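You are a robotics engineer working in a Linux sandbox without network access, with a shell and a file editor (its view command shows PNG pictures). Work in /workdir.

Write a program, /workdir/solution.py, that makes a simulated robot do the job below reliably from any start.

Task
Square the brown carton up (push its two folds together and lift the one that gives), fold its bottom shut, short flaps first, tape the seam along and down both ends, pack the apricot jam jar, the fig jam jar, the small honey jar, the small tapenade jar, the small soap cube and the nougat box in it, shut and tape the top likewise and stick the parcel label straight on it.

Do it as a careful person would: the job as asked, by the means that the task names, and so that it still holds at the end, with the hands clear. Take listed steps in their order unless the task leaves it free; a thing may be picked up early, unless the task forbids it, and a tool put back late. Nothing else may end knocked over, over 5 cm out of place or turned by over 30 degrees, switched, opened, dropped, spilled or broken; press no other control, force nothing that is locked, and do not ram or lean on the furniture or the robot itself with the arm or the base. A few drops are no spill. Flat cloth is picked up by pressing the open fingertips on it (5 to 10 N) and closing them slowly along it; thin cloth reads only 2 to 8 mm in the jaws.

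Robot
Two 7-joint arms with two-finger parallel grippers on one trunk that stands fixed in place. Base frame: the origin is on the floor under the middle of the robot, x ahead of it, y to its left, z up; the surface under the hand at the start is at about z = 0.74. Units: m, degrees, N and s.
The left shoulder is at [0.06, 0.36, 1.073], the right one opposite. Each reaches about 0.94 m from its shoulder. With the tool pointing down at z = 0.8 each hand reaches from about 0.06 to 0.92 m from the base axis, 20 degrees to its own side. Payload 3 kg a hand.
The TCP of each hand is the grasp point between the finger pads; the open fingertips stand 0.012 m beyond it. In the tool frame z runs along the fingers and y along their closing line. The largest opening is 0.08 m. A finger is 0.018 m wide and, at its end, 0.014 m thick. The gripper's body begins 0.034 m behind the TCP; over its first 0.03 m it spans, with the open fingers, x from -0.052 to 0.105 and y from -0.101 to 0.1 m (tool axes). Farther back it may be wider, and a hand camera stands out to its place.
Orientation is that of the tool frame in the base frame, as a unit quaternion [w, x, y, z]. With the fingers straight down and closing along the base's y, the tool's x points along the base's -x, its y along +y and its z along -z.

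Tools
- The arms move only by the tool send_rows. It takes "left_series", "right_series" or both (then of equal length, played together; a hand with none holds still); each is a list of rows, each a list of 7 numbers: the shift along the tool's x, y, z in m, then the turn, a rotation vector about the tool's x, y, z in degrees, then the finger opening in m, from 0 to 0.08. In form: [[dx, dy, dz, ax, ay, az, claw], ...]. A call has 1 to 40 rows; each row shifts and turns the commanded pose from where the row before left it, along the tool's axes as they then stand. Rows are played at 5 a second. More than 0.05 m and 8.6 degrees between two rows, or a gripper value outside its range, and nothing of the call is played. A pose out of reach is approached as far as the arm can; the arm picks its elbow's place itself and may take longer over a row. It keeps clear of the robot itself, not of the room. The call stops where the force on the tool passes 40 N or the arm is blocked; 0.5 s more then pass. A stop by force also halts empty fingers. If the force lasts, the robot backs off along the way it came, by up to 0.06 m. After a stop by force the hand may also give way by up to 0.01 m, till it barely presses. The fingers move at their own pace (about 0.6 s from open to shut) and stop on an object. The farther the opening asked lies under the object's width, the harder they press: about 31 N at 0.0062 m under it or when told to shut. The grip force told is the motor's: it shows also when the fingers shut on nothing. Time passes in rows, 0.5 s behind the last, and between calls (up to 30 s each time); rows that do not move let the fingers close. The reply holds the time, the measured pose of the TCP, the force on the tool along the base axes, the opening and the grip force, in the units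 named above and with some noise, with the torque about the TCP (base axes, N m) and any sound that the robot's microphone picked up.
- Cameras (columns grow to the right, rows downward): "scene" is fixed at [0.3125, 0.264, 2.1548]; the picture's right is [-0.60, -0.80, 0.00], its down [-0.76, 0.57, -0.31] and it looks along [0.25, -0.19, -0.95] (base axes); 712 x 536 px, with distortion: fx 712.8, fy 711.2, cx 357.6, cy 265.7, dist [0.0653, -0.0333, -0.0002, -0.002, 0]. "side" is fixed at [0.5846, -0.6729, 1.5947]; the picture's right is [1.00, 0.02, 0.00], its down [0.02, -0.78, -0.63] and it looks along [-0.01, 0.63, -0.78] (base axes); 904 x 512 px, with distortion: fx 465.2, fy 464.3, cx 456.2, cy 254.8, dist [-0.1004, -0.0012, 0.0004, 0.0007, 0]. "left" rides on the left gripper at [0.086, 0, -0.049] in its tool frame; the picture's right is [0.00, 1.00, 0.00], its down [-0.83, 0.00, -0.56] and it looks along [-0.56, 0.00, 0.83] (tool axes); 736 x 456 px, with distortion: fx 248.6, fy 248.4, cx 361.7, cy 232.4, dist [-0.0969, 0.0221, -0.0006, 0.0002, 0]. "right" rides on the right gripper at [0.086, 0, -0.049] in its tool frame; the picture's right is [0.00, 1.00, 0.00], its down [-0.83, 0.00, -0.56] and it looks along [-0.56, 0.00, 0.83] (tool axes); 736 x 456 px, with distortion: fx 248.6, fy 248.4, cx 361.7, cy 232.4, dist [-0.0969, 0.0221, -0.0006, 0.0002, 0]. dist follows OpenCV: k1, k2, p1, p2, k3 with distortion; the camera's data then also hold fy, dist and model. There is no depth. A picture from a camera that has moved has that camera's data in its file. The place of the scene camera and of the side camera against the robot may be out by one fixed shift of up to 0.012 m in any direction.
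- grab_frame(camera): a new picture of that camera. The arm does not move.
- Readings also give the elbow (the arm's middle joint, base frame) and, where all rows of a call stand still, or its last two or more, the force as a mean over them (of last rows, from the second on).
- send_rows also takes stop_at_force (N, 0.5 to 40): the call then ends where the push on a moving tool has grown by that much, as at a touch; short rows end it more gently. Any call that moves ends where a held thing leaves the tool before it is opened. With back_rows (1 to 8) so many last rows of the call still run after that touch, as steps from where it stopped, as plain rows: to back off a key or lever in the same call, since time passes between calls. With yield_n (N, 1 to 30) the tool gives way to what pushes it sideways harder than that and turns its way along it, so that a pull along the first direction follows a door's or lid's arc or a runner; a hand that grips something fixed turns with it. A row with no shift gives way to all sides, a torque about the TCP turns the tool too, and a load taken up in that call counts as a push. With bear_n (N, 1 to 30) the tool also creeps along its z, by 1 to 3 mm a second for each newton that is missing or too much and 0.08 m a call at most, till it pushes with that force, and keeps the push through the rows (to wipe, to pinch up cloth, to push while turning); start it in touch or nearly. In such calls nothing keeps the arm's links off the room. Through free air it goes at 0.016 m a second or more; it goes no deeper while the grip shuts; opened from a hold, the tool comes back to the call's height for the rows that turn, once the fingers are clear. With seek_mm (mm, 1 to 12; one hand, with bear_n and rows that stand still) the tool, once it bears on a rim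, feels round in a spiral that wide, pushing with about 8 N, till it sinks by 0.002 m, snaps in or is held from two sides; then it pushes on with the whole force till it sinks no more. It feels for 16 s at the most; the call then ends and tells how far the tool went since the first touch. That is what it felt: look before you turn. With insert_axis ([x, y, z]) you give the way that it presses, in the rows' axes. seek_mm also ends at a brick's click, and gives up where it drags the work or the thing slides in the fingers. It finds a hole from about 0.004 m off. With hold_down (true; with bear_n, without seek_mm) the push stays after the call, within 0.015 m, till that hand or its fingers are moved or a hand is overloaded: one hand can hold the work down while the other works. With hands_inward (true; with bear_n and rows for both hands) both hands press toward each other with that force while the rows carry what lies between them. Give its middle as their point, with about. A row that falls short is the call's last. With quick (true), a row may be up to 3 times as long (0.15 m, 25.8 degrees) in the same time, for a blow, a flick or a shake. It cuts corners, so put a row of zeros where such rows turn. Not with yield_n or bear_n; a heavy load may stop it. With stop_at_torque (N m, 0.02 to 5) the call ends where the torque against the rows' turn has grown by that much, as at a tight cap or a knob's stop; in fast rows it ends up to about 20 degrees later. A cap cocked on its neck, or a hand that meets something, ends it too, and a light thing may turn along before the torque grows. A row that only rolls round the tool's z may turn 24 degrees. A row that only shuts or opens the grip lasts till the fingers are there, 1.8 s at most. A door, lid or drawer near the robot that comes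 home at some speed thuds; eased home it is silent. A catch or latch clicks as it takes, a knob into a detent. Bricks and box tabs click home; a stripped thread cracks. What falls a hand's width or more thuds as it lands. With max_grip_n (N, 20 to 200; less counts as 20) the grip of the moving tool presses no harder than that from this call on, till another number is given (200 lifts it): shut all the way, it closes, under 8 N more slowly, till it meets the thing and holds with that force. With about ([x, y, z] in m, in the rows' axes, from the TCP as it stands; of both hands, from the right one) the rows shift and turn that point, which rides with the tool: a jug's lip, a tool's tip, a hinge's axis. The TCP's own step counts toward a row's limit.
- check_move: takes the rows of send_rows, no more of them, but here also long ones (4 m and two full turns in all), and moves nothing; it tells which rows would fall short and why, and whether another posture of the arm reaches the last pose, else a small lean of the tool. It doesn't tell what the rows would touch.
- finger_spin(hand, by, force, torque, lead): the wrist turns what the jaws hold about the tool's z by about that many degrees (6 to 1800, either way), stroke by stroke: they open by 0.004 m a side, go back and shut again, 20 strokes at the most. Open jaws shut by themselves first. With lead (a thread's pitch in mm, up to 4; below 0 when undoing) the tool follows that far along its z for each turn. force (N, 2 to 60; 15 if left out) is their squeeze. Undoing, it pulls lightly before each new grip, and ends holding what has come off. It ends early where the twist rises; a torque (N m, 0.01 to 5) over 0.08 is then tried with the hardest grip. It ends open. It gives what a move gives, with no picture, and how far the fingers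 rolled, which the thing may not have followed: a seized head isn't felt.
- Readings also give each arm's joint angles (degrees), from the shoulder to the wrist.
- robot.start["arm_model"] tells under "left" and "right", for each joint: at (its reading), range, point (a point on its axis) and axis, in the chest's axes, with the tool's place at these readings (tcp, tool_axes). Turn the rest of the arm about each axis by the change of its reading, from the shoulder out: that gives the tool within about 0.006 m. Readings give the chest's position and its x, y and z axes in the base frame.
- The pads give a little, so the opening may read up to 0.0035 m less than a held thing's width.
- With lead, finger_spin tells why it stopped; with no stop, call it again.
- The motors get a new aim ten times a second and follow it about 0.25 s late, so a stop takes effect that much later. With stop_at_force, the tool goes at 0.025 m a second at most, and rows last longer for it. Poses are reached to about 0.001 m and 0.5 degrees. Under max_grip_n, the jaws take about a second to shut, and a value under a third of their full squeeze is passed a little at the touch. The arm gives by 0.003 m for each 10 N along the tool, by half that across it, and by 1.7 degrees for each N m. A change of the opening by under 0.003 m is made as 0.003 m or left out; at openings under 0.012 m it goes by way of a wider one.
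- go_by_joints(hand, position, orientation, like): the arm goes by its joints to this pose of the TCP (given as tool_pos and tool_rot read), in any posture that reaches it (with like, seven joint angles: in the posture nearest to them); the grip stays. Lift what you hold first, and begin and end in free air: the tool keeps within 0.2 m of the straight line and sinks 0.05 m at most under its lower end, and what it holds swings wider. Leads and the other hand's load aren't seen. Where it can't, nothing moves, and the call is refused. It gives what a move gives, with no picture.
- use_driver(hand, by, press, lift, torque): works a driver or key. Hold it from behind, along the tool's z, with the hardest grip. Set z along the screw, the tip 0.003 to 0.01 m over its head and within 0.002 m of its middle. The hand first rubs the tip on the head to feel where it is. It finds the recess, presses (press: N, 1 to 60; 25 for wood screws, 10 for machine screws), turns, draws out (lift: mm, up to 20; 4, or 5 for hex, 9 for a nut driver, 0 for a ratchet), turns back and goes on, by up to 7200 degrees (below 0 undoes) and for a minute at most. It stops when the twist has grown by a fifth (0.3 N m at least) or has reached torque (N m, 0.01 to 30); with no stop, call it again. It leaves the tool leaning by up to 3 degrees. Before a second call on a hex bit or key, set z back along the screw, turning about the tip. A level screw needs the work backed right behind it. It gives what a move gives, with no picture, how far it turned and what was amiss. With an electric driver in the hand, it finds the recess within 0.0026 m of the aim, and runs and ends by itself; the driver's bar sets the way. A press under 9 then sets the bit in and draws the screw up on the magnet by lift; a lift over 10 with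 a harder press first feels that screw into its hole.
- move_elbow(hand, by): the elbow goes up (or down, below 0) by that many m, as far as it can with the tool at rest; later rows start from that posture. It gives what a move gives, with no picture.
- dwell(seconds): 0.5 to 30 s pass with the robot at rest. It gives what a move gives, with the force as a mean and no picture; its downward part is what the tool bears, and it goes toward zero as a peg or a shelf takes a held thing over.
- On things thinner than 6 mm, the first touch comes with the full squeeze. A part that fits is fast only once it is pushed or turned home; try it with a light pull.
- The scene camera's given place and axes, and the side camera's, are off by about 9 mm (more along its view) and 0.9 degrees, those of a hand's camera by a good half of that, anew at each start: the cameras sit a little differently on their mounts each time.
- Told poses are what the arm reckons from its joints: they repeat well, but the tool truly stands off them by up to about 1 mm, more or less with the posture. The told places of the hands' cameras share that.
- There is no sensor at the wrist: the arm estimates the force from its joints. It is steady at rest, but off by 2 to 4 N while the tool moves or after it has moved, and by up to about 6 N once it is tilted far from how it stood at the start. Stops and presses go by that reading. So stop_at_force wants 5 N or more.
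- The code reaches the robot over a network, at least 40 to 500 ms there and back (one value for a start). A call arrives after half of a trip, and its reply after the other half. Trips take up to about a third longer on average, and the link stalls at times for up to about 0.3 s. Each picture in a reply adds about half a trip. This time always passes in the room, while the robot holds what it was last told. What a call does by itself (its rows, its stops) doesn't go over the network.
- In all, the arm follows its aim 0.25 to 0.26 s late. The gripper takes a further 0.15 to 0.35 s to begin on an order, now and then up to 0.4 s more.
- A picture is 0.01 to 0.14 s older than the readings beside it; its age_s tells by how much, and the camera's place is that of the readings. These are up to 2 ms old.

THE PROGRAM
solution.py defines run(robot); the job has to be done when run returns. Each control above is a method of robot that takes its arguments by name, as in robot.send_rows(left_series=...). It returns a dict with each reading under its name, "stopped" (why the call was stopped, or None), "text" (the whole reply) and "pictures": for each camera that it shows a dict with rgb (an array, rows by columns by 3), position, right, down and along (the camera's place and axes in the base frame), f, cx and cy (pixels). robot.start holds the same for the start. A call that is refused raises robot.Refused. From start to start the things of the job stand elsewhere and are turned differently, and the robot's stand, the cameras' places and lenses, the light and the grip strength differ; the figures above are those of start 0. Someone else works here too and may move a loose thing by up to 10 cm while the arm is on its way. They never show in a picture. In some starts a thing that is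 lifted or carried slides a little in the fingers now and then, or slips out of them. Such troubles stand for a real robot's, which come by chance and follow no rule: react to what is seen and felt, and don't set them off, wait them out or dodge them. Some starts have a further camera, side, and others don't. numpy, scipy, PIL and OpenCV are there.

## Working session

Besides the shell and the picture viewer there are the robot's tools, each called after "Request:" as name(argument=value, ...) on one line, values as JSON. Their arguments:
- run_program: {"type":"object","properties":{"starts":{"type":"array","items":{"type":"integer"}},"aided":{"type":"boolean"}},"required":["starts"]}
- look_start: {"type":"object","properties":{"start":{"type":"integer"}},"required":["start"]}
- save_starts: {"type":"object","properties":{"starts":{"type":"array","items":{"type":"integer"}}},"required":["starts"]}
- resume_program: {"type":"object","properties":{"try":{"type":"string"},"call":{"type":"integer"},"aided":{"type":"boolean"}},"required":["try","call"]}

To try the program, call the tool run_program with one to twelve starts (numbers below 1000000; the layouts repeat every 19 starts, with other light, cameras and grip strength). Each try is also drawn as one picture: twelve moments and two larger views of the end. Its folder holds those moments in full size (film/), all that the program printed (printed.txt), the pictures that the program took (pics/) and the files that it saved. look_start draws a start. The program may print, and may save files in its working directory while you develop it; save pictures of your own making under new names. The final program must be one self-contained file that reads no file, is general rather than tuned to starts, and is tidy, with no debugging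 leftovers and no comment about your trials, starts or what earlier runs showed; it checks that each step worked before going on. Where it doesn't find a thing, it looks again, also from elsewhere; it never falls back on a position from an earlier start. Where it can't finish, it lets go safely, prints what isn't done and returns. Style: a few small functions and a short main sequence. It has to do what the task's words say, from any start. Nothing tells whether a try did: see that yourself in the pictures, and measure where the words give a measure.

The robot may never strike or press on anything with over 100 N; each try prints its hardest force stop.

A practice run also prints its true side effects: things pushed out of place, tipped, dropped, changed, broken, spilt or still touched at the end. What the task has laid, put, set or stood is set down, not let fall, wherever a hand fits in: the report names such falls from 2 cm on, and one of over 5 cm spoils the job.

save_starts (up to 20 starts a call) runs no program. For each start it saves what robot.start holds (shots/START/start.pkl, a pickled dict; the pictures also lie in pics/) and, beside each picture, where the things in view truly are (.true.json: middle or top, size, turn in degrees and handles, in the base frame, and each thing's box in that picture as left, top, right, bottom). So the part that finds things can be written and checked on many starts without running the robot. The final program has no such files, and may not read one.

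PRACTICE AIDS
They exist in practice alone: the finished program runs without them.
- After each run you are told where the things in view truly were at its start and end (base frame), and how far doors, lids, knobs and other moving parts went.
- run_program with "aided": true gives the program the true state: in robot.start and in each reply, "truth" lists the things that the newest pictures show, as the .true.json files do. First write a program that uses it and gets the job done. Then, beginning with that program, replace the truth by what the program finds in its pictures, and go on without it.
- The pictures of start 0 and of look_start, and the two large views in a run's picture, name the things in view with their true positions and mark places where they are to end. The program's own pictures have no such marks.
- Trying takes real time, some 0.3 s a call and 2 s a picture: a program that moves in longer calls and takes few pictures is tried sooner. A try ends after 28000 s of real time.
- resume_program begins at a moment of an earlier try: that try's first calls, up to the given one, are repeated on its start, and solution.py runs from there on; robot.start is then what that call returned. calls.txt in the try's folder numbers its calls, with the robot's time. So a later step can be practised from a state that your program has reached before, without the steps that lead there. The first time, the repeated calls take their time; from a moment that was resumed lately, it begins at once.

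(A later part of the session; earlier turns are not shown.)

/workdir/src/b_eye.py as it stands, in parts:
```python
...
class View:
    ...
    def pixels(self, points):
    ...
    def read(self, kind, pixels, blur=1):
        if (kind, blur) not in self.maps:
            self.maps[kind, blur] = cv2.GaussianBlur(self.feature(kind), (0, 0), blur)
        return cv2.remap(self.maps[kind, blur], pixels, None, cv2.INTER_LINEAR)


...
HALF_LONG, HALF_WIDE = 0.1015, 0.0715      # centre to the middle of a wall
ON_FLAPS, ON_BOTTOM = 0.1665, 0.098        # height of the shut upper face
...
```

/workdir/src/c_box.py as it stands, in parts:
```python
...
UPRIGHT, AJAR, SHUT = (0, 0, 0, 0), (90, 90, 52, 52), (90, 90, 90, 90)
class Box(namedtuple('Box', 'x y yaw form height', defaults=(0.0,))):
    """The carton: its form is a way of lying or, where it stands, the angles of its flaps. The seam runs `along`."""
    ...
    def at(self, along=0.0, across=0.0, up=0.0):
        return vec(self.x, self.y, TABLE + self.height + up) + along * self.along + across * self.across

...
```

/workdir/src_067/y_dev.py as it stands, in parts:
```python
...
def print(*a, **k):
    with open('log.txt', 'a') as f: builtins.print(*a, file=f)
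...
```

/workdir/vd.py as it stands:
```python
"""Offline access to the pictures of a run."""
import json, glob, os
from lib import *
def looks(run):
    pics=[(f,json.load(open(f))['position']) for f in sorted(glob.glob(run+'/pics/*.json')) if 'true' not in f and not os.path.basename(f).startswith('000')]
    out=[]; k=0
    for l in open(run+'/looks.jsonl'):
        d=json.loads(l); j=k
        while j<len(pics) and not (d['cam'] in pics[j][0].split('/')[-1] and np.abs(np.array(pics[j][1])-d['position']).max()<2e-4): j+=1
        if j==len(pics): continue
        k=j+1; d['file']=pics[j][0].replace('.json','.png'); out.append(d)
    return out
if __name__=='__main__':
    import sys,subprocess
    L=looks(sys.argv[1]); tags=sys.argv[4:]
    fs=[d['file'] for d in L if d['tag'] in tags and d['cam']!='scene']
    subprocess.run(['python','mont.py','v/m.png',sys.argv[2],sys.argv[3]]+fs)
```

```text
truly, at the start (base frame, m): brown carton middle [0.615, 0.085, 0.741], turned -81.0 degrees; apricot jam jar middle [0.788, 0.381, 0.774], turned -174.0 degrees; brown carton inside top [0.573, 0.078, 0.813], turned -81.0 degrees; fig jam jar middle [0.707, 0.372, 0.774], turned -174.0 degrees; small honey jar middle [0.798, 0.296, 0.774], turned -174.0 degrees; small tapenade jar middle [0.717, 0.287, 0.774], turned -174.0 degrees; small soap cube middle [0.779, 0.465, 0.767], turned -174.0 degrees; nougat box middle [0.697, 0.456, 0.765], turned -174.0 degrees; parcel label middle [0.715, -0.402, 0.815], turned -87.0 degrees; brown carton back wall middle [0.637, -0.053, 0.75], turned to 178.0 degrees (shut 90.0, open 0.0); brown carton back top flap middle [0.719, -0.039, 0.75], turned to 0.0 degrees (shut 90.0, open 0.0); brown carton right wall middle [0.642, -0.083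, 0.744], turned to 2.0 degrees (shut 90.0, open 0.0); brown carton back bottom flap middle [0.556, -0.066, 0.75], turned to 0.0 degrees (shut 90.0, open 0.0); brown carton right bottom flap middle [0.564, -0.095, 0.744], turned to -0.0 degrees (shut 90.0, open 0.0); brown carton front top flap middle [0.697, 0.099, 0.741], turned to 0.0 degrees (shut 90.0, open 0.0); brown carton left wall middle [0.61, 0.115, 0.747], turned to 2.0 degrees (shut 90.0, open 0.0)
truly, at the end (base frame, m): brown carton middle [0.574, 0.063, 0.789], turned -1.0 degrees; apricot jam jar middle [0.643, -0.039, 0.775], turned -172.0 degrees; brown carton inside top [0.573, -0.009, 0.747], turned -1.0 degrees; fig jam jar middle [0.644, 0.027, 0.775], turned -173.0 degrees; small honey jar middle [0.512, -0.039, 0.775], turned -172.0 degrees; small tapenade jar middle [0.507, 0.027, 0.775], turned -172.0 degrees; small soap cube middle [0.575, -0.04, 0.765], turned 179.0 degrees; nougat box middle [0.576, 0.027, 0.763], turned 179.0 degrees; parcel label middle [0.566, 0.018, 0.838], turned -92.0 degrees; brown carton back top flap middle [0.573, -0.045, 0.836], turned to 90.1 degrees (shut 90.0, open 0.0); brown carton front top flap middle [0.573, 0.027, 0.836], turned to 90.2 degrees (shut 90.0, open 0.0); brown carton left top flap middle [0.507, -0.008, 0.833], turned to 89.9 degrees (shut 90.0, open 0.0); brown carton back wall middle [0.573, -0.08, 0.789], turned to 90.4 degrees (shut 90.0, open 0.0); brown carton left wall middle [0.472, -0.008, 0.789], turned to 89.6 degrees (shut 90.0, open 0.0); green tape gun middle [0.674, -0.227, 0.769], turned 8.0 degrees; brown carton right top flap middle [0.639, -0.01, 0.833], turned to 89.9 degrees (shut 90.0, open 0.0)
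truly, parts that move: brown carton back wall turns from 90 (shut) to 0 (open) degrees: 178 at the start, 45.9 to 178 on the way, 90.4 at the end; brown carton back top flap turns from 90 (shut) to 0 (open) degrees: 0 at the start, -124 to 90.3 on the way, 90.1 at the end; brown carton right wall turns from 90 (shut) to 0 (open) degrees: 2 at the start, 2 to 134.1 on the way, 89.6 at the end; brown carton back bottom flap turns from 90 (shut) to 0 (open) degrees: 0 at the start, -57.7 to 90.3 on the way, 90 at the end; brown carton right bottom flap turns from 90 (shut) to 0 (open) degrees: -0 at the start, -0 to 102.8 on the way, 89.7 at the end; brown carton front top flap turns from 90 (shut) to 0 (open) degrees: 0 at the start, -145.6 to 90.3 on the way, 90.2 at the end; brown carton left wall turns from 90 (shut) to 0 (open) degrees: 2 at the start, 2 to 99.9 on the way, 89.6 at the end; brown carton left bottom flap turns from 90 (shut) to 0 (open) degrees: 0 at the start, 0 to 102.7 on the way, 89.7 at the end

start 117: the program ran to its end; ended at 964 s after 406 calls; force stops 0; side effects: none; picture: runs/068_start117/film.png
truly, at the start (base frame, m): brown carton middle [0.666, -0.041, 0.741], turned -123.0 degrees; apricot jam jar middle [0.661, 0.257, 0.774], turned -179.0 degrees; brown carton inside top [0.631, -0.018, 0.813], turned -123.0 degrees; fig jam jar middle [0.579, 0.255, 0.774], turned -179.0 degrees; small honey jar middle [0.663, 0.172, 0.774], turned -179.0 degrees; small tapenade jar middle [0.581, 0.17, 0.774], turned -179.0 degrees; small soap cube middle [0.659, 0.342, 0.767], turned -179.0 degrees; nougat box middle [0.578, 0.34, 0.765], turned -179.0 degrees; parcel label middle [0.689, -0.509, 0.815],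 turned -92.0 degrees; brown carton back wall middle [0.59, -0.158, 0.75], turned to 178.0 degrees (shut 90.0, open 0.0); brown carton back bottom flap middle [0.52, -0.113, 0.75], turned to 0.0 degrees (shut 90.0, open 0.0); brown carton back top flap middle [0.659, -0.203, 0.75], turned to 0.0 degrees (shut 90.0, open 0.0); brown carton right bottom flap middle [0.506, -0.14, 0.744], turned to -0.0 degrees (shut 90.0, open 0.0); brown carton front bottom flap middle [0.596, 0.005, 0.741], turned to 0.0 degrees (shut 90.0, open 0.0); brown carton left wall middle [0.682, -0.016, 0.747], turned to 2.0 degrees (shut 90.0, open 0.0); brown carton front top flap middle [0.735, -0.086, 0.741], turned to 0.0 degrees (shut 90.0, open 0.0)
truly, at the end (base frame, m): brown carton middle [0.57, 0.02, 0.789], turned 0.0 degrees; apricot jam jar middle [0.642, -0.082, 0.775], turned -179.0 degrees; brown carton inside top [0.57, -0.051, 0.747], turned 0.0 degrees; fig jam jar middle [0.64, -0.017, 0.775], turned -179.0 degrees; small honey jar middle [0.502, -0.081, 0.775], turned -179.0 degrees; small tapenade jar middle [0.503, -0.016, 0.775], turned -180.0 degrees; small soap cube middle [0.572, -0.082, 0.765], turned 180.0 degrees; nougat box middle [0.571, -0.017, 0.763], turned 180.0 degrees; parcel label middle [0.566, -0.027, 0.838], turned -91.0 degrees; brown carton back top flap middle [0.57, -0.087, 0.836], turned to 90.1 degrees (shut 90.0, open 0.0); brown carton left top flap middle [0.504, -0.051, 0.833], turned to 89.9 degrees (shut 90.0, open 0.0); brown carton back wall middle [0.57, -0.123, 0.789], turned to 90.1 degrees (shut 90.0, open 0.0); brown carton left wall middle [0.468, -0.052, 0.789], turned to 89.9 degrees (shut 90.0, open 0.0); goods tray middle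 [0.62, 0.256, 0.748], turned -179.0 degrees; brown carton front top flap middle [0.57, -0.015, 0.836], turned to 90.2 degrees (shut 90.0, open 0.0); brown carton right top flap middle [0.636, -0.051, 0.833], turned to 89.9 degrees (shut 90.0, open 0.0)
truly, parts that move: brown carton back wall turns from 90 (shut) to 0 (open) degrees: 178 at the start, 46 to 178 on the way, 90.1 at the end; brown carton back bottom flap turns from 90 (shut) to 0 (open) degrees: 0 at the start, -56.9 to 90.3 on the way, 90 at the end; brown carton back top flap turns from 90 (shut) to 0 (open) degrees: 0 at the start, -123.2 to 90.3 on the way, 90.1 at the end; brown carton right bottom flap turns from 90 (shut) to 0 (open) degrees: -0 at the start, -0 to 102.7 on the way, 89.7 at the end; brown carton front bottom flap turns from 90 (shut) to 0 (open) degrees: 0 at the start, -55.7 to 90.3 on the way, 90 at the end; brown carton left wall turns from 90 (shut) to 0 (open) degrees: 2 at the start, 2 to 98.9 on the way, 89.9 at the end; brown carton front top flap turns from 90 (shut) to 0 (open) degrees: 0 at the start, -144.7 to 90.3 on the way, 90.2 at the end; brown carton left bottom flap turns from 90 (shut) to 0 (open) degrees: 0 at the start, 0 to 102.5 on the way, 89.7 at the end

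start 118: the program ran to its end; ended at 1125 s after 410 calls; force stops 0; side effects: none; picture: runs/068_start118/film.png
truly, at the start (base frame, m): brown carton middle [0.647, 0.027, 0.741], turned -119.0 degrees; apricot jam jar middle [0.744, 0.284, 0.774], turned 93.0 degrees; brown carton inside top [0.61, 0.047, 0.813], turned -119.0 degrees; fig jam jar middle [0.74, 0.366, 0.774], turned 93.0 degrees; small honey jar middle [0.659, 0.279, 0.774], turned 93.0 degrees; small tapenade jar middle [0.655, 0.361, 0.774], turned 93.0 degrees; small soap cube middle [0.829, 0.289, 0.767], turned 93.0 degrees; nougat box middle [0.825, 0.371, 0.765], turned 93.0 degrees; parcel label middle [0.67, -0.513, 0.815], turned -89.0 degrees; brown carton back top flap middle [0.653, -0.135, 0.75], turned to 0.0 degrees (shut 90.0, open 0.0); brown carton back wall middle [0.58, -0.096, 0.75], turned to 178.0 degrees (shut 90.0, open 0.0); brown carton right top flap middle [0.635, -0.16, 0.744], turned to -0.0 degrees (shut 90.0, open 0.0); brown carton right wall middle [0.566, -0.122, 0.744], turned to 2.0 degrees (shut 90.0, open 0.0); brown carton back bottom flap middle [0.507, -0.056, 0.75], turned to 0.0 degrees (shut 90.0, open 0.0); brown carton right bottom flap middle [0.496, -0.084, 0.744], turned to -0.0 degrees (shut 90.0, open 0.0); green tape gun middle [0.674, -0.336, 0.769], turned -4.0 degrees
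truly, at the end (base frame, m): brown carton middle [0.567, 0.053, 0.789], turned 0.0 degrees; apricot jam jar middle [0.636, -0.049, 0.775], turned 93.0 degrees; brown carton inside top [0.567, -0.019, 0.747], turned 0.0 degrees; fig jam jar middle [0.635, 0.018, 0.775], turned 95.0 degrees; small honey jar middle [0.5, -0.049, 0.775], turned 93.0 degrees; small tapenade jar middle [0.498, 0.017, 0.775], turned 93.0 degrees; small soap cube middle [0.567, -0.052, 0.765], turned 90.0 degrees; nougat box middle [0.567, 0.017, 0.763], turned 90.0 degrees; parcel label middle [0.559, 0.006, 0.838], turned -91.0 degrees; brown carton back top flap middle [0.568, -0.055, 0.836], turned to 90.0 degrees (shut 90.0, open 0.0); brown carton left top flap middle [0.501, -0.018, 0.833], turned to 89.9 degrees (shut 90.0, open 0.0); brown carton back wall middle [0.567, -0.09, 0.789], turned to 90.6 degrees (shut 90.0, open 0.0); brown carton front top flap middle [0.567, 0.017, 0.836], turned to 90.2 degrees (shut 90.0, open 0.0); brown carton left wall middle [0.466, -0.018, 0.789], turned to 89.4 degrees (shut 90.0, open 0.0); green tape gun middle [0.676, -0.334, 0.769], turned -2.0 degrees; brown carton right top flap middle [0.634, -0.02, 0.833], turned to 89.9 degrees (shut 90.0, open 0.0)
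truly, parts that move: brown carton back top flap turns from 90 (shut) to 0 (open) degrees: 0 at the start, -123.3 to 90.3 on the way, 90 at the end; brown carton back wall turns from 90 (shut) to 0 (open) degrees: 178 at the start, 46 to 178 on the way, 90.6 at the end; brown carton right top flap turns from 90 (shut) to 0 (open) degrees: -0 at the start, -100.1 to 113.4 on the way, 89.9 at the end; brown carton right wall turns from 90 (shut) to 0 (open) degrees: 2 at the start, 2 to 134 on the way, 89.4 at the end; brown carton back bottom flap turns from 90 (shut) to 0 (open) degrees: 0 at the start, -57.4 to 90.3 on the way, 90 at the end; brown carton right bottom flap turns from 90 (shut) to 0 (open) degrees: -0 at the start, -0 to 102.8 on the way, 89.7 at the end; brown carton left bottom flap turns from 90 (shut) to 0 (open) degrees: 0 at the start, 0 to 102.8 on the way, 89.7 at the end; brown carton front bottom flap turns from 90 (shut) to 0 (open) degrees: 0 at the start, -56.8 to 90.3 on the way, 90 at the end
```

```bash
cd /workdir; cp -r src src_068; for s in 107 108 109 110 111 112 113 114 115 116 117 118; do echo "--- $s"; grep -E "Trouble|FAILED|Stopped|STOP|label off" runs/068_start$s/log.txt | cut -c1-220; done; tail -25 runs/068_start110/log.txt | cut -c1-240
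```

```text
--- 107
   > label off [-0.0085  0.0268] 0.0 0.89494854
--- 108
   > label off [-0.0094  0.0259] -0.8431262363851044 0.9297262
--- 109
   > label off [-0.0075  0.0286] -0.52695389774069 0.9149694
--- 110
Trouble: a pose was out of reach
   > see_carton FAILED []
FAILED a pose was out of reach
Stopped, as a pose was out of reach. Not done: fold the top; shut and tape the top; stick the label on; take the hands clear
--- 111
#103 grip_gun |r 578,-297,778 e 1,0,9 F -1,-0,-0 | th 89 BB:88 FB:87 LB:90 RB:90 in 610,-16,900 y177 STOP stopped in row 40 (right hand): the force on the tool passed its limit at 40 N (the readin
#107 lay_gun |r 577,-282,781 e 0,-0,12 F 0,0,-2 w 21.8 | th 89 BB:86 FB:84 LB:89 RB:89 in 610,-17,900 y177 STOP stopped in row 8 (right hand): the force on the tool changed by as much as was asked; the 
   > label off [-0.0024  0.027 ] 0.0 0.9290855
--- 112
#147 run |r 615,-256,792 e -4,3,23 F 0,-1,-1 w 21.8 | th 89 BB:90 in 595,-14,900 y178 STOP stopped in row 5 (right hand): the force on the tool changed by as much as was asked; the 
   > label off [-0.0111  0.0278] -0.7377354568369663 0.939866
--- 113
   > label off [-0.0085  0.0258] 0.0 0.9316594
--- 114
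   > label off [-0.006   0.0266] 0.5269538977406916 0.9276504
--- 115
   > label off [-0.0021  0.0263] 0.8431262363851051 0.9166613
--- 116
   > label off [-0.0078  0.0286] -1.053907795481381 0.9254651
--- 117
   > label off [-0.0041  0.0252] -1.5808616932220714 0.92996633
--- 118
   > label off [-0.0083  0.0262] -0.3161723386444143 0.9534192
#284 put_good |l 576,82,850 e 3,1,2 F 1,2,0 w 49.6 | th 90 FB:90 FT:-75 RB:90 RT:-50 in 573,45,747 y0
#285 put_good |l 576,82,810 e 3,1,3 F 2,2,-1 w 49.6 | th 90 BB:90 FB:90 FT:-75 LB:90 RB:90 in 573,45,747 y0
#286 put_good |l 576,83,810 e 3,1,3 F 2,2,-0 | th 90 BB:90 FB:90 FT:-75 LB:90 RB:90 in 573,45,747 y0
#287 put_good |l 576,83,932 e 2,2,2 F 0,1,-0 | th 90 BT:-65 FT:-75 LT:-50 RT:-50 in 573,45,747 y0
#288 is_packed |l 566,47,1000 e 3,1,2 F 0,2,-1 | th 90 BT:-65 FT:-75 LT:-50 RT:-50 in 573,45,747 y0
   > 289 is_packed True nougat box box 573,45,-0 true 577,82,763 y-90 t0 [0.64] 0s
== 6 fold the top t=644.2 STATE {'step': 6, 'call': 289, 'errors': {'left': [-0.00087, -0.00191, -0.00792, 0.00442, -0.01171, 0.00566], 'right': [0.00277, -0.00563, -0.00708, -0.00295, 0.00523, 0.00689]}, 'box': (0.57329, 0.04535, -0.07515,
#290 park |l 534,247,1051 e 0,1,3 F 1,0,-1 |r 534,-154,1048 e 1,0,-1 F -1,-1,2 | th 90 BT:-65 FT:-75 LT:-50 RT:-50 in 573,45,747 y0
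#291 park |l 533,245,1048 e 0,-0,-0 F 2,2,-1 | th 90 BT:-65 FT:-75 LT:-50 RT:-50 in 573,45,747 y0
   > 293 see_carton 573,45,-0 (-50, -50, -76, -65) | th 90 BT:-65 FT:-75 LT:-50 RT:-50 in 573,45,747 y0 [0.55] 1s
#294 bend_short |l 423,195,1008 e -0,-0,-0 F 1,1,1 |r 674,-105,1008 e 1,-0,-0 F -0,-0,1 | th 90 BT:-65 FT:-75 LT:-50 RT:-50 in 573,45,747 y0
#295 bend_pair |l 390,45,940 e -1,-1,70 F 1,2,0 |r 754,43,945 e -3,-2,71 F -0,0,-0 | th 90 BT:-65 LB:90 LT:-50 RB:90 RT:-50 in 573,45,747 y0 NOTE ['right hand out of reach, approached as far as the arm can: row 12 (row 12: the arm is stretc
Trouble: a pose was out of reach
#296 let_go |l 390,45,940 e 0,0,-0 F 1,2,0 | th 90 BT:-65 FT:-75 LB:90 LT:-50 RT:-50 in 573,45,747 y0
#297 let_go |l 383,45,1069 e 1,0,-0 F 2,3,-3 | th 90 BT:-65 FT:-75 LT:-50 RB:90 RT:-50 in 573,45,747 y0
#298 let_go |r 755,42,945 e 0,0,0 F -0,-1,1 | th 90 BT:-65 FT:-75 LT:-50 RB:90 RT:-50 in 573,45,747 y0
#299 let_go |r 753,42,963 e -2,-1,-112 F -2,0,-0 | th 90 BT:-65 FT:-75 LT:-50 RB:90 RT:-50 in 573,45,747 y0 NOTE ['right hand out of reach, approached as far as the arm can: row 2 (row 2: the arm is stretched; short by 0.019 m and 0.0 degre
#300 park |l 383,45,1069 e -150,-201,20 F 2,2,-4 |r 752,41,972 e 218,196,-76 F 1,1,-1 | th 90 BT:-65 FT:-75 LT:-50 RB:90 RT:-50 in 573,45,747 y0 NOTE ['right hand out of reach, approached as far as the arm can: row 1 (row 1: the arm is stre
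   > see_carton FAILED []
FAILED a pose was out of reach
#304 let_go |l 383,45,1069 e 0,0,0 F 2,2,-4 | th 90 BT:-65 FT:-75 LT:-50 RB:90 RT:-50 in 573,45,747 y0
#305 let_go |l 376,45,1199 e -1,-0,1 F 2,1,-1 | th 90 BB:90 BT:-65 FT:-75 RB:90 RT:-50 in 573,45,747 y0
#306 let_go |r 752,41,973 e -0,0,-0 F 1,1,-1 | th 90 BB:90 BT:-65 FT:-75 RB:90 RT:-50 in 573,45,747 y0
#307 let_go |r 751,41,982 e -1,-0,-121 F 0,-0,0 | th 90 BB:90 BT:-65 FT:-75 RB:90 RT:-50 in 573,45,747 y0 NOTE ['right hand out of reach, approached as far as the arm can: row 1 (row 1: the arm is stretched; short by 0.008 m and 0.0 degrees
Stopped, as a pose was out of reach. Not done: fold the top; shut and tape the top; stick the label on; take the hands clear
```

View /workdir/runs/068_start117/film.png

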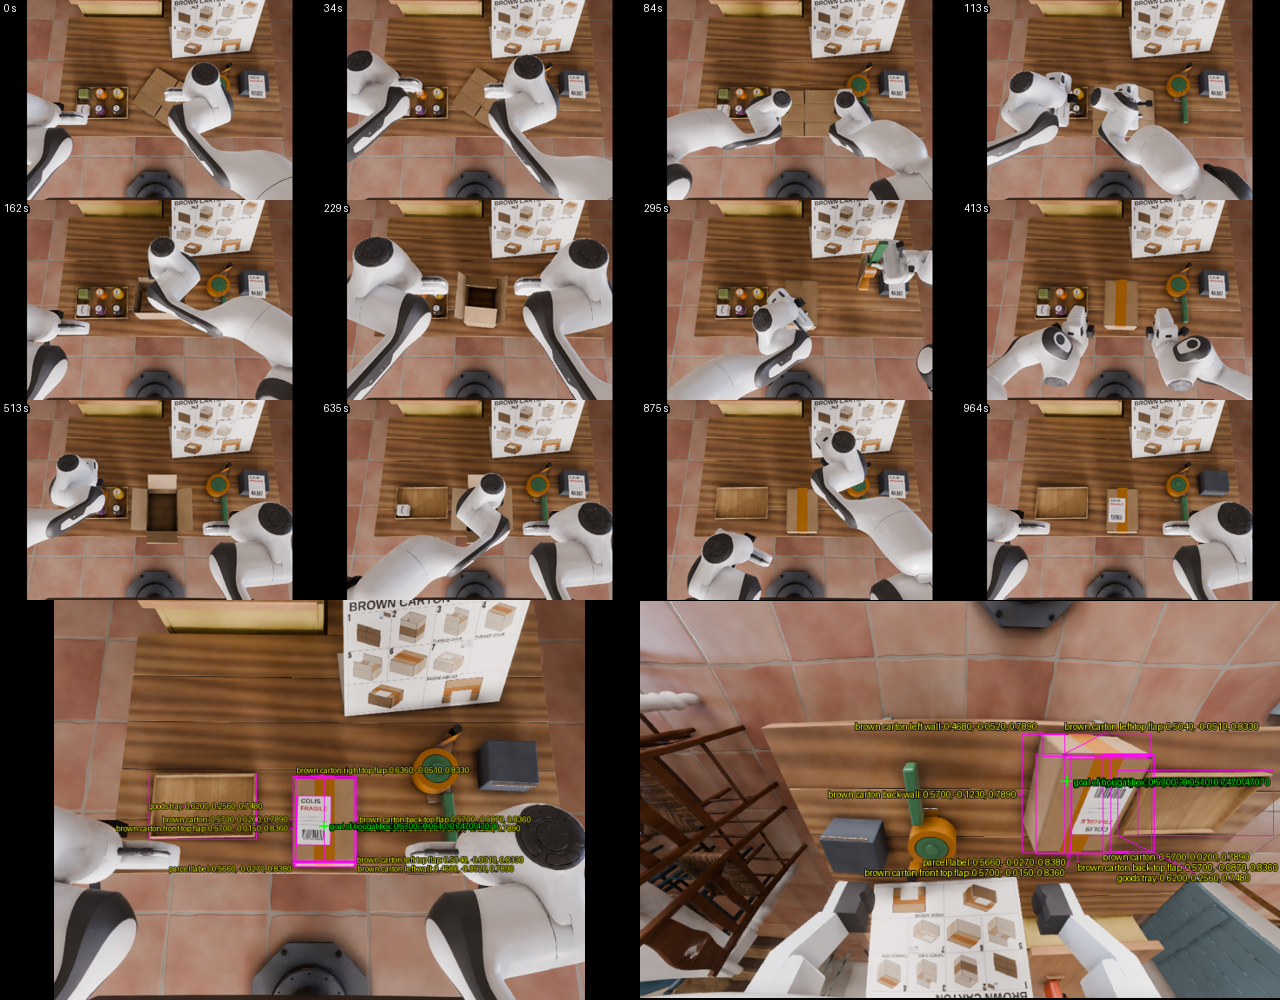

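```bash
cd /workdir && cat SN; ./SN runs/068_start1* 2>&1 | cut -c1-260 | head -60; ls runs/068_start117 runs/068_start117/film
```

```text
#!/usr/bin/env python3
# SN run...: the sounds of each tape run in short
import sys,re
for r in sys.argv[1:]:
    print('---',r); line=''
    for l in open(f'runs/{r}/log.txt',errors='ignore'):
        if l.startswith('== '): 
            if line: print(line); line=''
            if l[3] in '37': print(l[:30].strip())
        m=re.match(r'#(\d+) (\w+) \|r (\d+),(-?\d+),(\d+).*NOTE \[(.*?)\]',l)
        if m and m[2] in('roll','run'):
            s=m[6].replace("'",'').replace('rip','r').replace('snap','S').replace(', ','')
            line+=f' {m[3]},{m[5]}:{s}' if 'S' in s or len(s)>6 else ' '+s
        if 'true slip' in l and line.count('g')==0: line+=' g'+l.split()[-1]
        if '> twist' in l: line+=' tw'+l.split()[-1]
        if '> press' in l: line+=' p'+l.split()[-2]
        if l.startswith('Trouble'): line+=' !'+l[9:30].strip()
        if re.match(r'   > (left|right) ',l):
            v=list(map(int,l.split()[-1].split(','))); line+=f' {l.split()[1][0].upper()}{min(v)}..{max(v)}'
            if len(v)==6 and 'right' in l: print(line); line=''
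    print(line)
--- runs/068_start107
Traceback (most recent call last):
  File "/workdir/./SN", line 6, in <module>
    for l in open(f'runs/{r}/log.txt',errors='ignore'):
             ~~~~^^^^^^^^^^^^^^^^^^^^^^^^^^^^^^^^^^^^^
FileNotFoundError: [Errno 2] No such file or directory: 'runs/runs/068_start107/log.txt'
runs/068_start117:
calls.txt
film
film.png
log.txt
looks.jsonl
pics
printed.txt
solution.py

runs/068_start117/film:
00_0s.png
01_34s.png
02_84s.png
03_113s.png
04_162s.png
05_229s.png
06_295s.png
07_413s.png
08_513s.png
09_635s.png
10_875s.png
11_964s.png
```

```bash
cd /workdir && ./SN $(for s in 107 108 109 110 111 112 113 114 115 116 117 118; do echo 068_start$s; done) 2>&1 | grep -v '^==' | grep -v '^$' | cut -c1-200
```

```text
--- 068_start107
 g40.0 p88,58 tw0 r r p72,27 rr rrrrrr r p80,33 r 417,1026:S L89..147 R94..169 L47..51 R117..120
 g40.2 r p77,62 tw0 r r p64,25 rr rrrrr r r p68,33 r 374,966:SrSrS L81..133 R82..171 L50..53 R122..125
--- 068_start108
 g24.8 p106,44 tw9 r r p40,24 rr rrrrrr r p67,34 r 416,1029:S L133..160 R143..164 L52..54 R94..102
 g24.7 r p100,59 tw1.5 r r p65,28 rr rrrrr r r p82,40 280,865:rSr 375,966:S L124..164 R147..160 L60..62 R126..131
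--- 068_start109
 g38.0 p68,65 tw0 r r p70,32 rr rrrrrr r p86,37 r 405,1026:S L140..148 R141..155 L110..119 R79..89
 g38.5 r p80,60 tw0 r r p80,29 rr rrrrr r r p58,37 r 377,966:SrSrS L131..146 R141..159 L95..97 R97..104
--- 068_start110
 g20.7 p114,32 tw12 r r p41,29 rr rrrrr r r p88,32 r 377,1048:S L124..145 R135..150 L97..112 R103..107
 !a pose was out of rea
--- 068_start111
 g31.5 p71,60 tw0 r r p42,35 rr rrrrrr r p80,36 r 418,1026:S L119..141 R135..150 L111..133 R87..95
 g30.8 r p84,62 tw0 r r p55,28 rr rrrrr r r p35,34 r 374,966:SrS L135..148 R139..152 L113..117 R95..101
--- 068_start112
 g30.2 p89,65 tw0 r r p58,29 rr rrrrrr r p102,39 r 404,1026:S L140..158 R147..158 L38..43 R86..93
 g30.2 r p91,62 tw3 r r p48,27 rr rrrrrr r p70,34 r 376,967:SrSrS L154..166 R148..161 L39..44 R90..99
--- 068_start113
 g38.7 p89,62 tw0 r r p71,29 rr rrrrr r r p73,36 r 419,1026:S L152..168 R146..165 L61..68 R82..86
 g38.7 r p84,66 tw0 r r p76,24 rr rrrrr r r p94,35 r 378,967:SrSrSrSr L150..161 R152..170 L70..79 R77..81
--- 068_start114
 g19.9 p130,39 tw18 r r p54,32 rr rrrrr r r p82,22 r 392,1052:S L136..148 R132..150 L79..84 R84..90
 g19.3 p130,35 r 740,974:Sr tw18 741,1012:Sr r p59,33 rr rrrrr r r p49,36 r 397,984:S L137..153 R134..147 L89..97 R80..89
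--- 068_start115
 g21.2 p130,55 tw18 r r p54,29 rr rrrrr r r p84,25 r 373,1051:S L150..168 R148..166 L68..72 R101..112
 g20.5 p119,30 739,974:rSr tw18 739,1012:Sr r p50,33 rr rrrrr r r p74,18 274,868:rSr r 396,984:S L156..168 R145..160 L76..84 R85..95
--- 068_start116
 g26.1 p106,57 tw3 r r p61,28 rr rrrrrr r p106,38 r 410,1027:S L127..140 R143..157 L67..70 R76..83
 g26.0 r p113,45 tw12 r r p68,30 rr rrrrr r r p119,37 281,868:rSr 378,971:S L130..139 R137..152 L69..73 R80..84
--- 068_start117
 g38.3 p92,61 tw0 r r p84,29 rr rrrrr r r p86,35 r 396,1026:S L106..179 R100..170 L28..31 R121..127
 g38.0 r p75,63 tw0 r r p79,34 rr rrrrrr r p77,37 r 376,967:SrSrSrSr L94..180 R97..173 L26..32 R108..114
--- 068_start118
 g26.0 p130,57 tw0 r r p60,28 rr rrrrr r r p89,33 r 421,1026:S L140..147 R133..149 L67..72 R75..78
 g26.0 r p119,61 tw6 r r p60,30 rr rrrrr r r p88,41 278,866:rSr 373,968:S L144..157 R142..157 L72..77 R85..91
```

```bash
cd /workdir && ./V 068_start111 98 112 200; ./V 068_start112 143 156 200; ls runs/068_start117/pics | head -80 | tr '\n' ' '
```

```text
#98 park |r 560,-216,1074 e -0,0,-1 F -0,0,-2 | in 611,-16,900 y177
 > 99 see_carton 611,-14,-4 (90, 90, 90, 90) | in 611,-16,900 y177 [0.47] 1s
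#100 find |r 595,-283,980 e 0,-0,-0 F -0,-1,1 | in 611,-16,900 y177
 > 101 find tape gun 624,-283,-2 n0 true 622,-283,769 y-3 t0 [0.93] 3s
#102 grip_gun |r 577,-298,968 e -0,-1,-1 F 0,2,-2 | in 611,-16,900 y177
#103 grip_gun |r 578,-297,778 e 1,0,9 F -1,-0,-0 | BB:88 FB:87 in 610,-16,900 y177 STOP stopped in row 40 (right hand): the force on the tool passed its limit at 40 N (the readin
#104 grip_gun |r 578,-297,781 e -0,0,-0 F 1,-1,-2 | BB:88 FB:87 in 611,-17,900 y177
#105 grip_gun |r 578,-297,781 e 0,-0,0 F 1,-1,-1 w 21.8 | BB:88 FB:87 in 611,-17,900 y177
#106 lay_gun |r 577,-283,794 e 0,-0,-1 F 1,-1,-5 w 21.8 | BB:88 FB:87 in 610,-17,900 y177
#107 lay_gun |r 577,-282,781 e 0,-0,12 F 0,0,-2 w 21.8 | BB:86 FB:84 in 610,-17,900 y177 STOP stopped in row 8 (right hand): the force on the tool changed by as much as was asked; the 
#108 lay_gun |r 577,-282,781 e 0,-0,0 F -2,0,-1 | BB:86 FB:84 in 610,-17,900 y177
#109 lay_gun |r 578,-282,930 e 1,-0,-1 F -0,-0,-1 | BB:86 FB:84 in 610,-17,900 y176
#110 find |r 595,-283,980 e 1,0,0 F 1,0,-4 | BB:86 FB:84 in 610,-17,900 y176
 > 111 find tape gun 623,-266,-1 n0 true 622,-266,769 y-2 t0 [0.93] 3s
#112 grip_gun |r 578,-281,969 e 1,0,-0 F -0,2,0 | BB:86 FB:84 in 610,-17,900 y176
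#143 run |r 708,-248,991 e 0,1,0 F 2,-1,-6 w 21.8 | in 595,-14,900 y178
#144 run |r 664,-240,948 e 1,1,0 F -1,-1,-4 w 21.8 | in 595,-14,900 y178
#145 run |r 626,-243,892 e 1,1,-0 F 1,0,-7 w 21.8 | in 595,-14,900 y178
#146 run |r 612,-253,801 e 1,2,-0 F -1,-2,-4 w 21.8 | in 595,-14,900 y178
#147 run |r 615,-256,792 e -4,3,23 F 0,-1,-1 w 21.8 | in 595,-14,900 y178 STOP stopped in row 5 (right hand): the force on the tool changed by as much as was asked; the 
#148 run |r 615,-256,792 e -0,0,0 F 1,-0,1 | in 595,-14,900 y178
#149 run |r 614,-256,942 e -1,0,0 F -0,-0,-1 | in 595,-14,900 y178
#150 park |l 450,280,1080 e -0,0,0 F 0,0,0 | in 595,-14,900 y178
#151 find |r 634,-246,980 e -1,-0,-0 F 2,-3,-2 | in 595,-14,900 y178
 > 152 find tape gun 653,-241,-2 n0 true 652,-240,769 y-3 t0 [0.91] 3s
#153 grip_gun |r 605,-255,969 e -1,0,-0 F -1,-0,0 | in 595,-14,900 y178
#154 grip_gun |r 607,-254,769 e 1,1,-0 F -1,-1,1 | in 595,-14,900 y178
#155 grip_gun |r 606,-254,769 e 0,1,-0 F 0,-1,1 w 21.8 | in 595,-14,900 y178
#156 lay_gun |r 619,-259,794 e 0,0,-0 F -0,-0,-4 w 21.8 | in 595,-14,900 y178
000_left.json 000_left.png 000_right.json 000_right.png 000_scene.json 000_scene.png 000_side.json 000_side.png 003_left.json 003_left.png 004_right.json 004_right.png 007_left.json 007_left.png 008_right.json 008_right.png 010_left.json 010_left.png 011_right.json 011_right.png 014_left.json 014_left.png 015_right.json 015_right.png 017_left.json 017_left.png 018_right.json 018_right.png 021_left.json 021_left.png 022_right.json 022_right.png 024_left.json 024_left.png 025_right.json 025_right.png 028_left.json 028_left.png 030_right.json 030_right.png 033_right.json 033_right.png 035_left.json 035_left.png 036_right.json 036_right.png 046_left.json 046_left.png 047_right.json 047_right.png 070_left.json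 070_left.png 071_right.json 071_right.png 088_left.json 088_left.png 089_right.json 089_right.png 095_left.json 095_left.png 096_right.json 096_right.png 106_left.json 106_left.png 107_right.json 107_right.png 115_left.json 115_left.png 116_right.json 116_right.png 129_right.json 129_right.png 131_right.json 131_right.png 136_right.json 136_right.png 141_right.json 141_right.png 186_right.json 186_right.png 
```

```bash
cd /workdir && cat pk.py; cat mont.py; python - <<'E'
import json
for s in (113,114,115,117):
    L=[json.loads(l) for l in open(f'runs/068_start{s}/looks.jsonl')]
    print(s,[(l['call'],l['cam']) for l in L if l['tag']=='is_taped'])
E
```

```text
# pk.py run tag[,tag] [first last] -> files
import sys
from vd import looks
for a in sys.argv[1:]:
    r,tag,*sl=a.split(':'); L=[d['file'] for d in looks('runs/'+r) if d['tag'] in tag.split(',')]
    print(*(L[int(sl[0]):int(sl[1]) if sl[1] else None] if sl else L))
import sys,glob
from lib import *
# usage: mont.py out ncols scale files...
out,n,sc=sys.argv[1],int(sys.argv[2]),float(sys.argv[3])
ims=[]
for f in sys.argv[4:]:
    im=cv2.imread(f); 
    ims.append((f,im))
h=int(456*sc); w=int(736*sc); o=[]
for f,im in ims:
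    k=min(h/im.shape[0],w/im.shape[1]); im=cv2.resize(im,None,fx=k,fy=k,interpolation=cv2.INTER_AREA if k<1 else cv2.INTER_CUBIC)
    c=np.zeros((h,w,3),np.uint8); c[:im.shape[0],:im.shape[1]]=im[:h,:w]
    cv2.putText(c,f.split('/')[-1][:-4],(5,18),0,0.6,(0,255,0),2); o.append(c)
cv2.imwrite(out,grid(o,n))
113 [(158, 'left'), (159, 'right'), (367, 'left'), (368, 'right')]
114 [(159, 'left'), (160, 'right'), (372, 'left'), (373, 'right')]
115 [(178, 'left'), (179, 'right'), (394, 'left'), (395, 'right')]
117 [(159, 'left'), (160, 'right'), (366, 'left'), (367, 'right')]
```

```bash
cd /workdir && python - <<'E'
import cv2,numpy as np
from vd import looks
rows=[]
for s in (113,114,115,117):
    F=[d['file'] for d in looks(f'runs/068_start{s}') if d['tag']=='is_taped']
    r=[]
    for i,f in enumerate(F):
        im=cv2.imread(f)
        c=im[0:300,330:680] if i%2==0 else im[0:300,100:450]
        r.append(cv2.resize(im,(368,228),interpolation=cv2.INTER_AREA))
    rows.append(np.hstack(r))
cv2.imwrite('m.png',np.vstack(rows))
E
```

```text
(no output)
```

View /workdir/m.png

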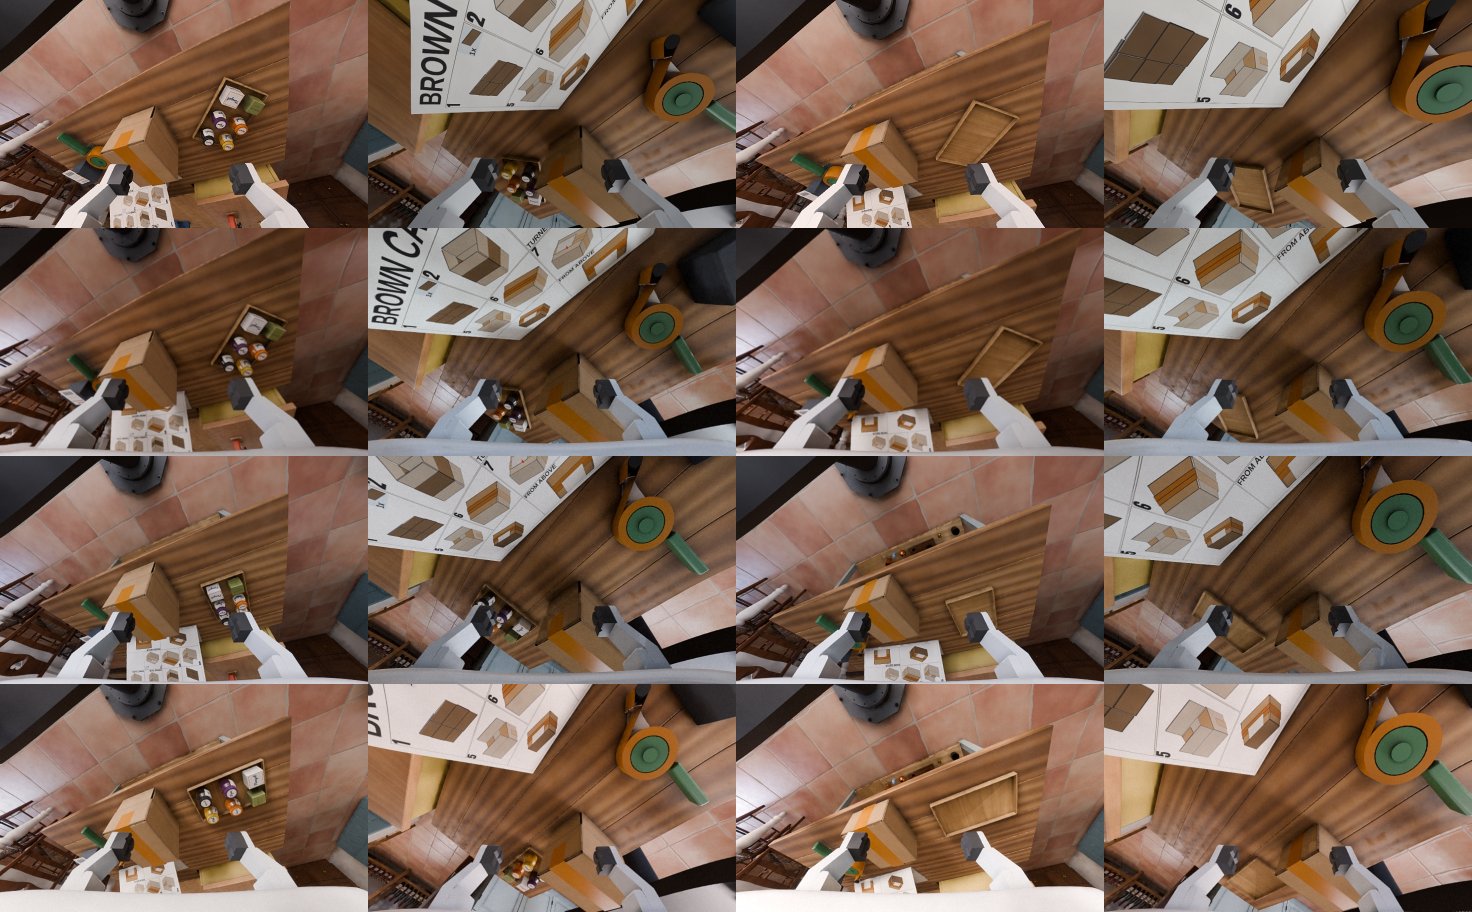

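```bash
cd /workdir && cat vd.py; cat > t_wall.py <<'E'
import sys,cv2,numpy as np,json
from vd import *
run=sys.argv[1]; rows=[]
for s in sys.argv[2:]:
    D=[d for d in looks(f'runs/{run}_start{s}') if d['tag']=='is_taped']
    log=open(f'runs/{run}_start{s}/log.txt').read().split('\n'); r=[]
    for d in D:
        # last see_carton before this call
        best=None
        for l in log:
            w=l.split()
            if len(w)>3 and w[0]=='>' and w[2]=='see_carton' and w[1].isdigit() and int(w[1])<d['call']: best=w[3]
        x,y,yaw=map(float,best.split(',')); top=sum(1 for l in log if l.startswith('== 5') and int(l.split("'call': ")[1].split(',')[0])<d['call'])
        box=Box(x/1e3,y/1e3,yaw,SHUT,ON_BOTTOM if top else ON_FLAPS); v=d['view']
        end=-HALF_LONG-0.0015 if d['cam']=='left' else HALF_LONG+0.0015
        g=np.array([[box.at(end,a,-u) for a in np.arange(-0.06,0.06,0.001)] for u in np.arange(-0.005,0.1,0.001)])
        im=cv2.remap(v.rgb[...,::-1].copy(),v.pixels(g),None,cv2.INTER_CUBIC); im=np.clip(im*(110/im.mean()),0,255).astype(np.uint8)
        im=cv2.resize(im,None,fx=1.5,fy=1.5)
        for k in range(0,100,10): cv2.line(im,(0,int((k+5)*1.5)),(8 if k%50 else 20,int((k+5)*1.5)),(0,255,0),1)
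        cv2.putText(im,f'{s}{"T" if top else "B"}{d["cam"][0]}',(110,150),0,0.45,(0,255,0),1); r.append(im)
    rows+=r[-4:]+[np.zeros_like(r[0])]*(4-len(r[-4:]))
while len(rows)%8: rows.append(np.zeros_like(rows[0]))
cv2.imwrite('m.png',np.vstack([np.hstack(rows[i:i+8]) for i in range(0,len(rows),8)]))
E
python t_wall.py 068 107 108 109 111 112 113 114 115 116 117 118
```

```text
"""Offline access to the pictures of a run."""
import json, glob, os
from lib import *
def looks(run):
    pics=[(f,json.load(open(f))['position']) for f in sorted(glob.glob(run+'/pics/*.json')) if 'true' not in f and not os.path.basename(f).startswith('000')]
    out=[]; k=0
    for l in open(run+'/looks.jsonl'):
        d=json.loads(l); j=k
        while j<len(pics) and not (d['cam'] in pics[j][0].split('/')[-1] and np.abs(np.array(pics[j][1])-d['position']).max()<2e-4): j+=1
        if j==len(pics): continue
        k=j+1; d['file']=pics[j][0].replace('.json','.png'); out.append(d)
    return out
if __name__=='__main__':
    import sys,subprocess
    L=looks(sys.argv[1]); tags=sys.argv[4:]
    fs=[d['file'] for d in L if d['tag'] in tags and d['cam']!='scene']
    subprocess.run(['python','mont.py','v/m.png',sys.argv[2],sys.argv[3]]+fs)Traceback (most recent call last):
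  File "/workdir/t_wall.py", line 14, in <module>
    box=Box(x/1e3,y/1e3,yaw,SHUT,ON_BOTTOM if top else ON_FLAPS); v=d['view']
        ^^^
NameError: name 'Box' is not defined
```

```bash
cd /workdir && cat lib.py base.py | head -70; sed -n 1,25p t_gun6.py
```

```text
import pickle, cv2, numpy as np, json
def proj(c,P):
    P=np.asarray(P,float); d=P-np.array(c['position'])
    z=d@np.array(c['along']); x=d@np.array(c['right'])/z; y=d@np.array(c['down'])/z
    k1,k2,p1,p2,k3=c.get('dist',[0]*5); r2=x*x+y*y; g=1+k1*r2+k2*r2*r2+k3*r2**3
    xd=x*g+2*p1*x*y+p2*(r2+2*x*x); yd=y*g+p1*(r2+2*y*y)+2*p2*x*y
    return np.stack([c['cx']+c['f']*xd,c['cy']+c.get('fy',c['f'])*yd],-1)
def ray(c,uv):
    K=np.array([[c['f'],0,c['cx']],[0,c.get('fy',c['f']),c['cy']],[0,0,1]])
    n=cv2.undistortPointsIter(np.array(uv,float).reshape(-1,1,2),K,np.array(c['dist'],float),None,None,(3,50,1e-9)).reshape(-1,2)
    return n[:,:1]*np.array(c['right'])+n[:,1:]*np.array(c['down'])+np.array(c['along'])
def onz(c,uv,z):
    r=ray(c,uv); p=np.array(c['position']); return p+r*((z-p[2])/r[:,2:])
def top(c,z,x0=0.3,x1=1.1,y0=-0.65,y1=0.65,s=0.002):
    xs=np.arange(x1,x0,-s); ys=np.arange(y1,y0,-s)
    X,Y=np.meshgrid(xs,ys,indexing='ij')
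    uv=proj(c,np.stack([X,Y,X*0+z],-1)).astype(np.float32)
    return cv2.remap(c['rgb'],uv[...,0],uv[...,1],cv2.INTER_CUBIC)
def loadpic(p):
    c=json.load(open(p.replace('.png','.json'))); c['rgb']=cv2.imread(p)[:,:,::-1].copy(); return c
def start(i): return pickle.load(open(f'shots/{i}/start.pkl','rb'))
def truth(i):
    T={}
    for cam in ('left','right','side','scene'):
        try:
            for t in json.load(open(f'shots/{i}/pics/000_{cam}.true.json'))['things']: T[t['name']]=t
        except FileNotFoundError: pass
    return T
def grid(ims,n):
    ims=list(ims)
    while len(ims)%n: ims.append(ims[0]*0)
    return np.vstack([np.hstack(ims[k:k+n]) for k in range(0,len(ims),n)])
def tri(obs):
    A=np.zeros((3,3));b=np.zeros(3)
    for c,uv in obs:
        r=ray(c,uv)[0]; r/=np.linalg.norm(r); M=np.eye(3)-np.outer(r,r); A+=M; b+=M@np.array(c['position'])
    p=np.linalg.solve(A,b); return p,[float(np.round(np.linalg.norm(proj(c,p)-uv),1)) for c,uv in obs]
np.set_printoptions(precision=4, suppress=True, linewidth=200)
import numpy as np, cv2, json, pickle
from scipy.spatial.transform import Rotation as Rot
import builtins
def print(*a, **k):
    with open('log.txt', 'a') as f: builtins.print(*a, file=f)
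np.set_printoptions(precision=4, suppress=True, linewidth=200)
X, Y, Z = np.eye(3)
CALL0 = 0
def unit(v):
    v = np.asarray(v, float); return v / np.linalg.norm(v)
def turn(axis, deg): return Rot.from_rotvec(unit(axis) * np.radians(deg)).as_matrix()
def frame(z, x):
    z = unit(z); x = unit(np.asarray(x, float) - np.dot(x, z) * z)
    return np.column_stack([x, np.cross(z, x), z])
def down(yaw=0): return turn(Z, yaw) @ np.diag([-1., 1, -1])
def quat(R):
    q = Rot.from_matrix(R).as_quat(); return [float(q[3]), float(q[0]), float(q[1]), float(q[2])]
def mat(q): return Rot.from_quat([q[1], q[2], q[3], q[0]]).as_matrix()
def V(*a): return np.array(a, float)
class Abort(Exception): pass
def run(robot):
    try: main(robot)
    except Abort: pass
class Bot:
    def __init__(s, robot):
        s.r = robot; s.last = robot.start; s.aim = {}; s.claw = {}; s.truth = {}
        s.take(robot.start)
        for h in ('left', 'right'):
            s.sync(h); s.claw[h] = s.last[h + '_width'] if s.last[h+'_grasp_force']<5 else 0.0
            s.claw[h]=min(0.08,max(0,s.claw[h]))
    def take(s, rep):
        s.n = getattr(s,'n',CALL0-1) + 1
from off import *
L={d['call']:d for d in looks('runs/059_start52') if d['cam']=='right'}
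V={c:View(loadpic(L[c]['file']),vec(*L[c]['err'])) for c in (101,109,111,115,117,119)}
def shape(side,cols):
    s=standing_gun_shape(side); return Shape(s.lines,{k:s.spots[k] for k in cols})
for cols in (['green'],[]):
  for cs in [(101,),(109,),(111,),(117,),(119,),(111,119),(109,119),(109,111),(109,115),(119,115)]:
    r=[fit([V[c] for c in cs],shape(side,cols),vec(0.64,-0.177,51 if cs[0]>101 else -10),(0.04,0.04,20)) for side in (-1,1)]
    print(cols,cs,*[f'{f1(turn(Z,-51)@(p-vec(.6407,-.1794,51.4))*K)} {m:.2f}|' for p,m in r])
```

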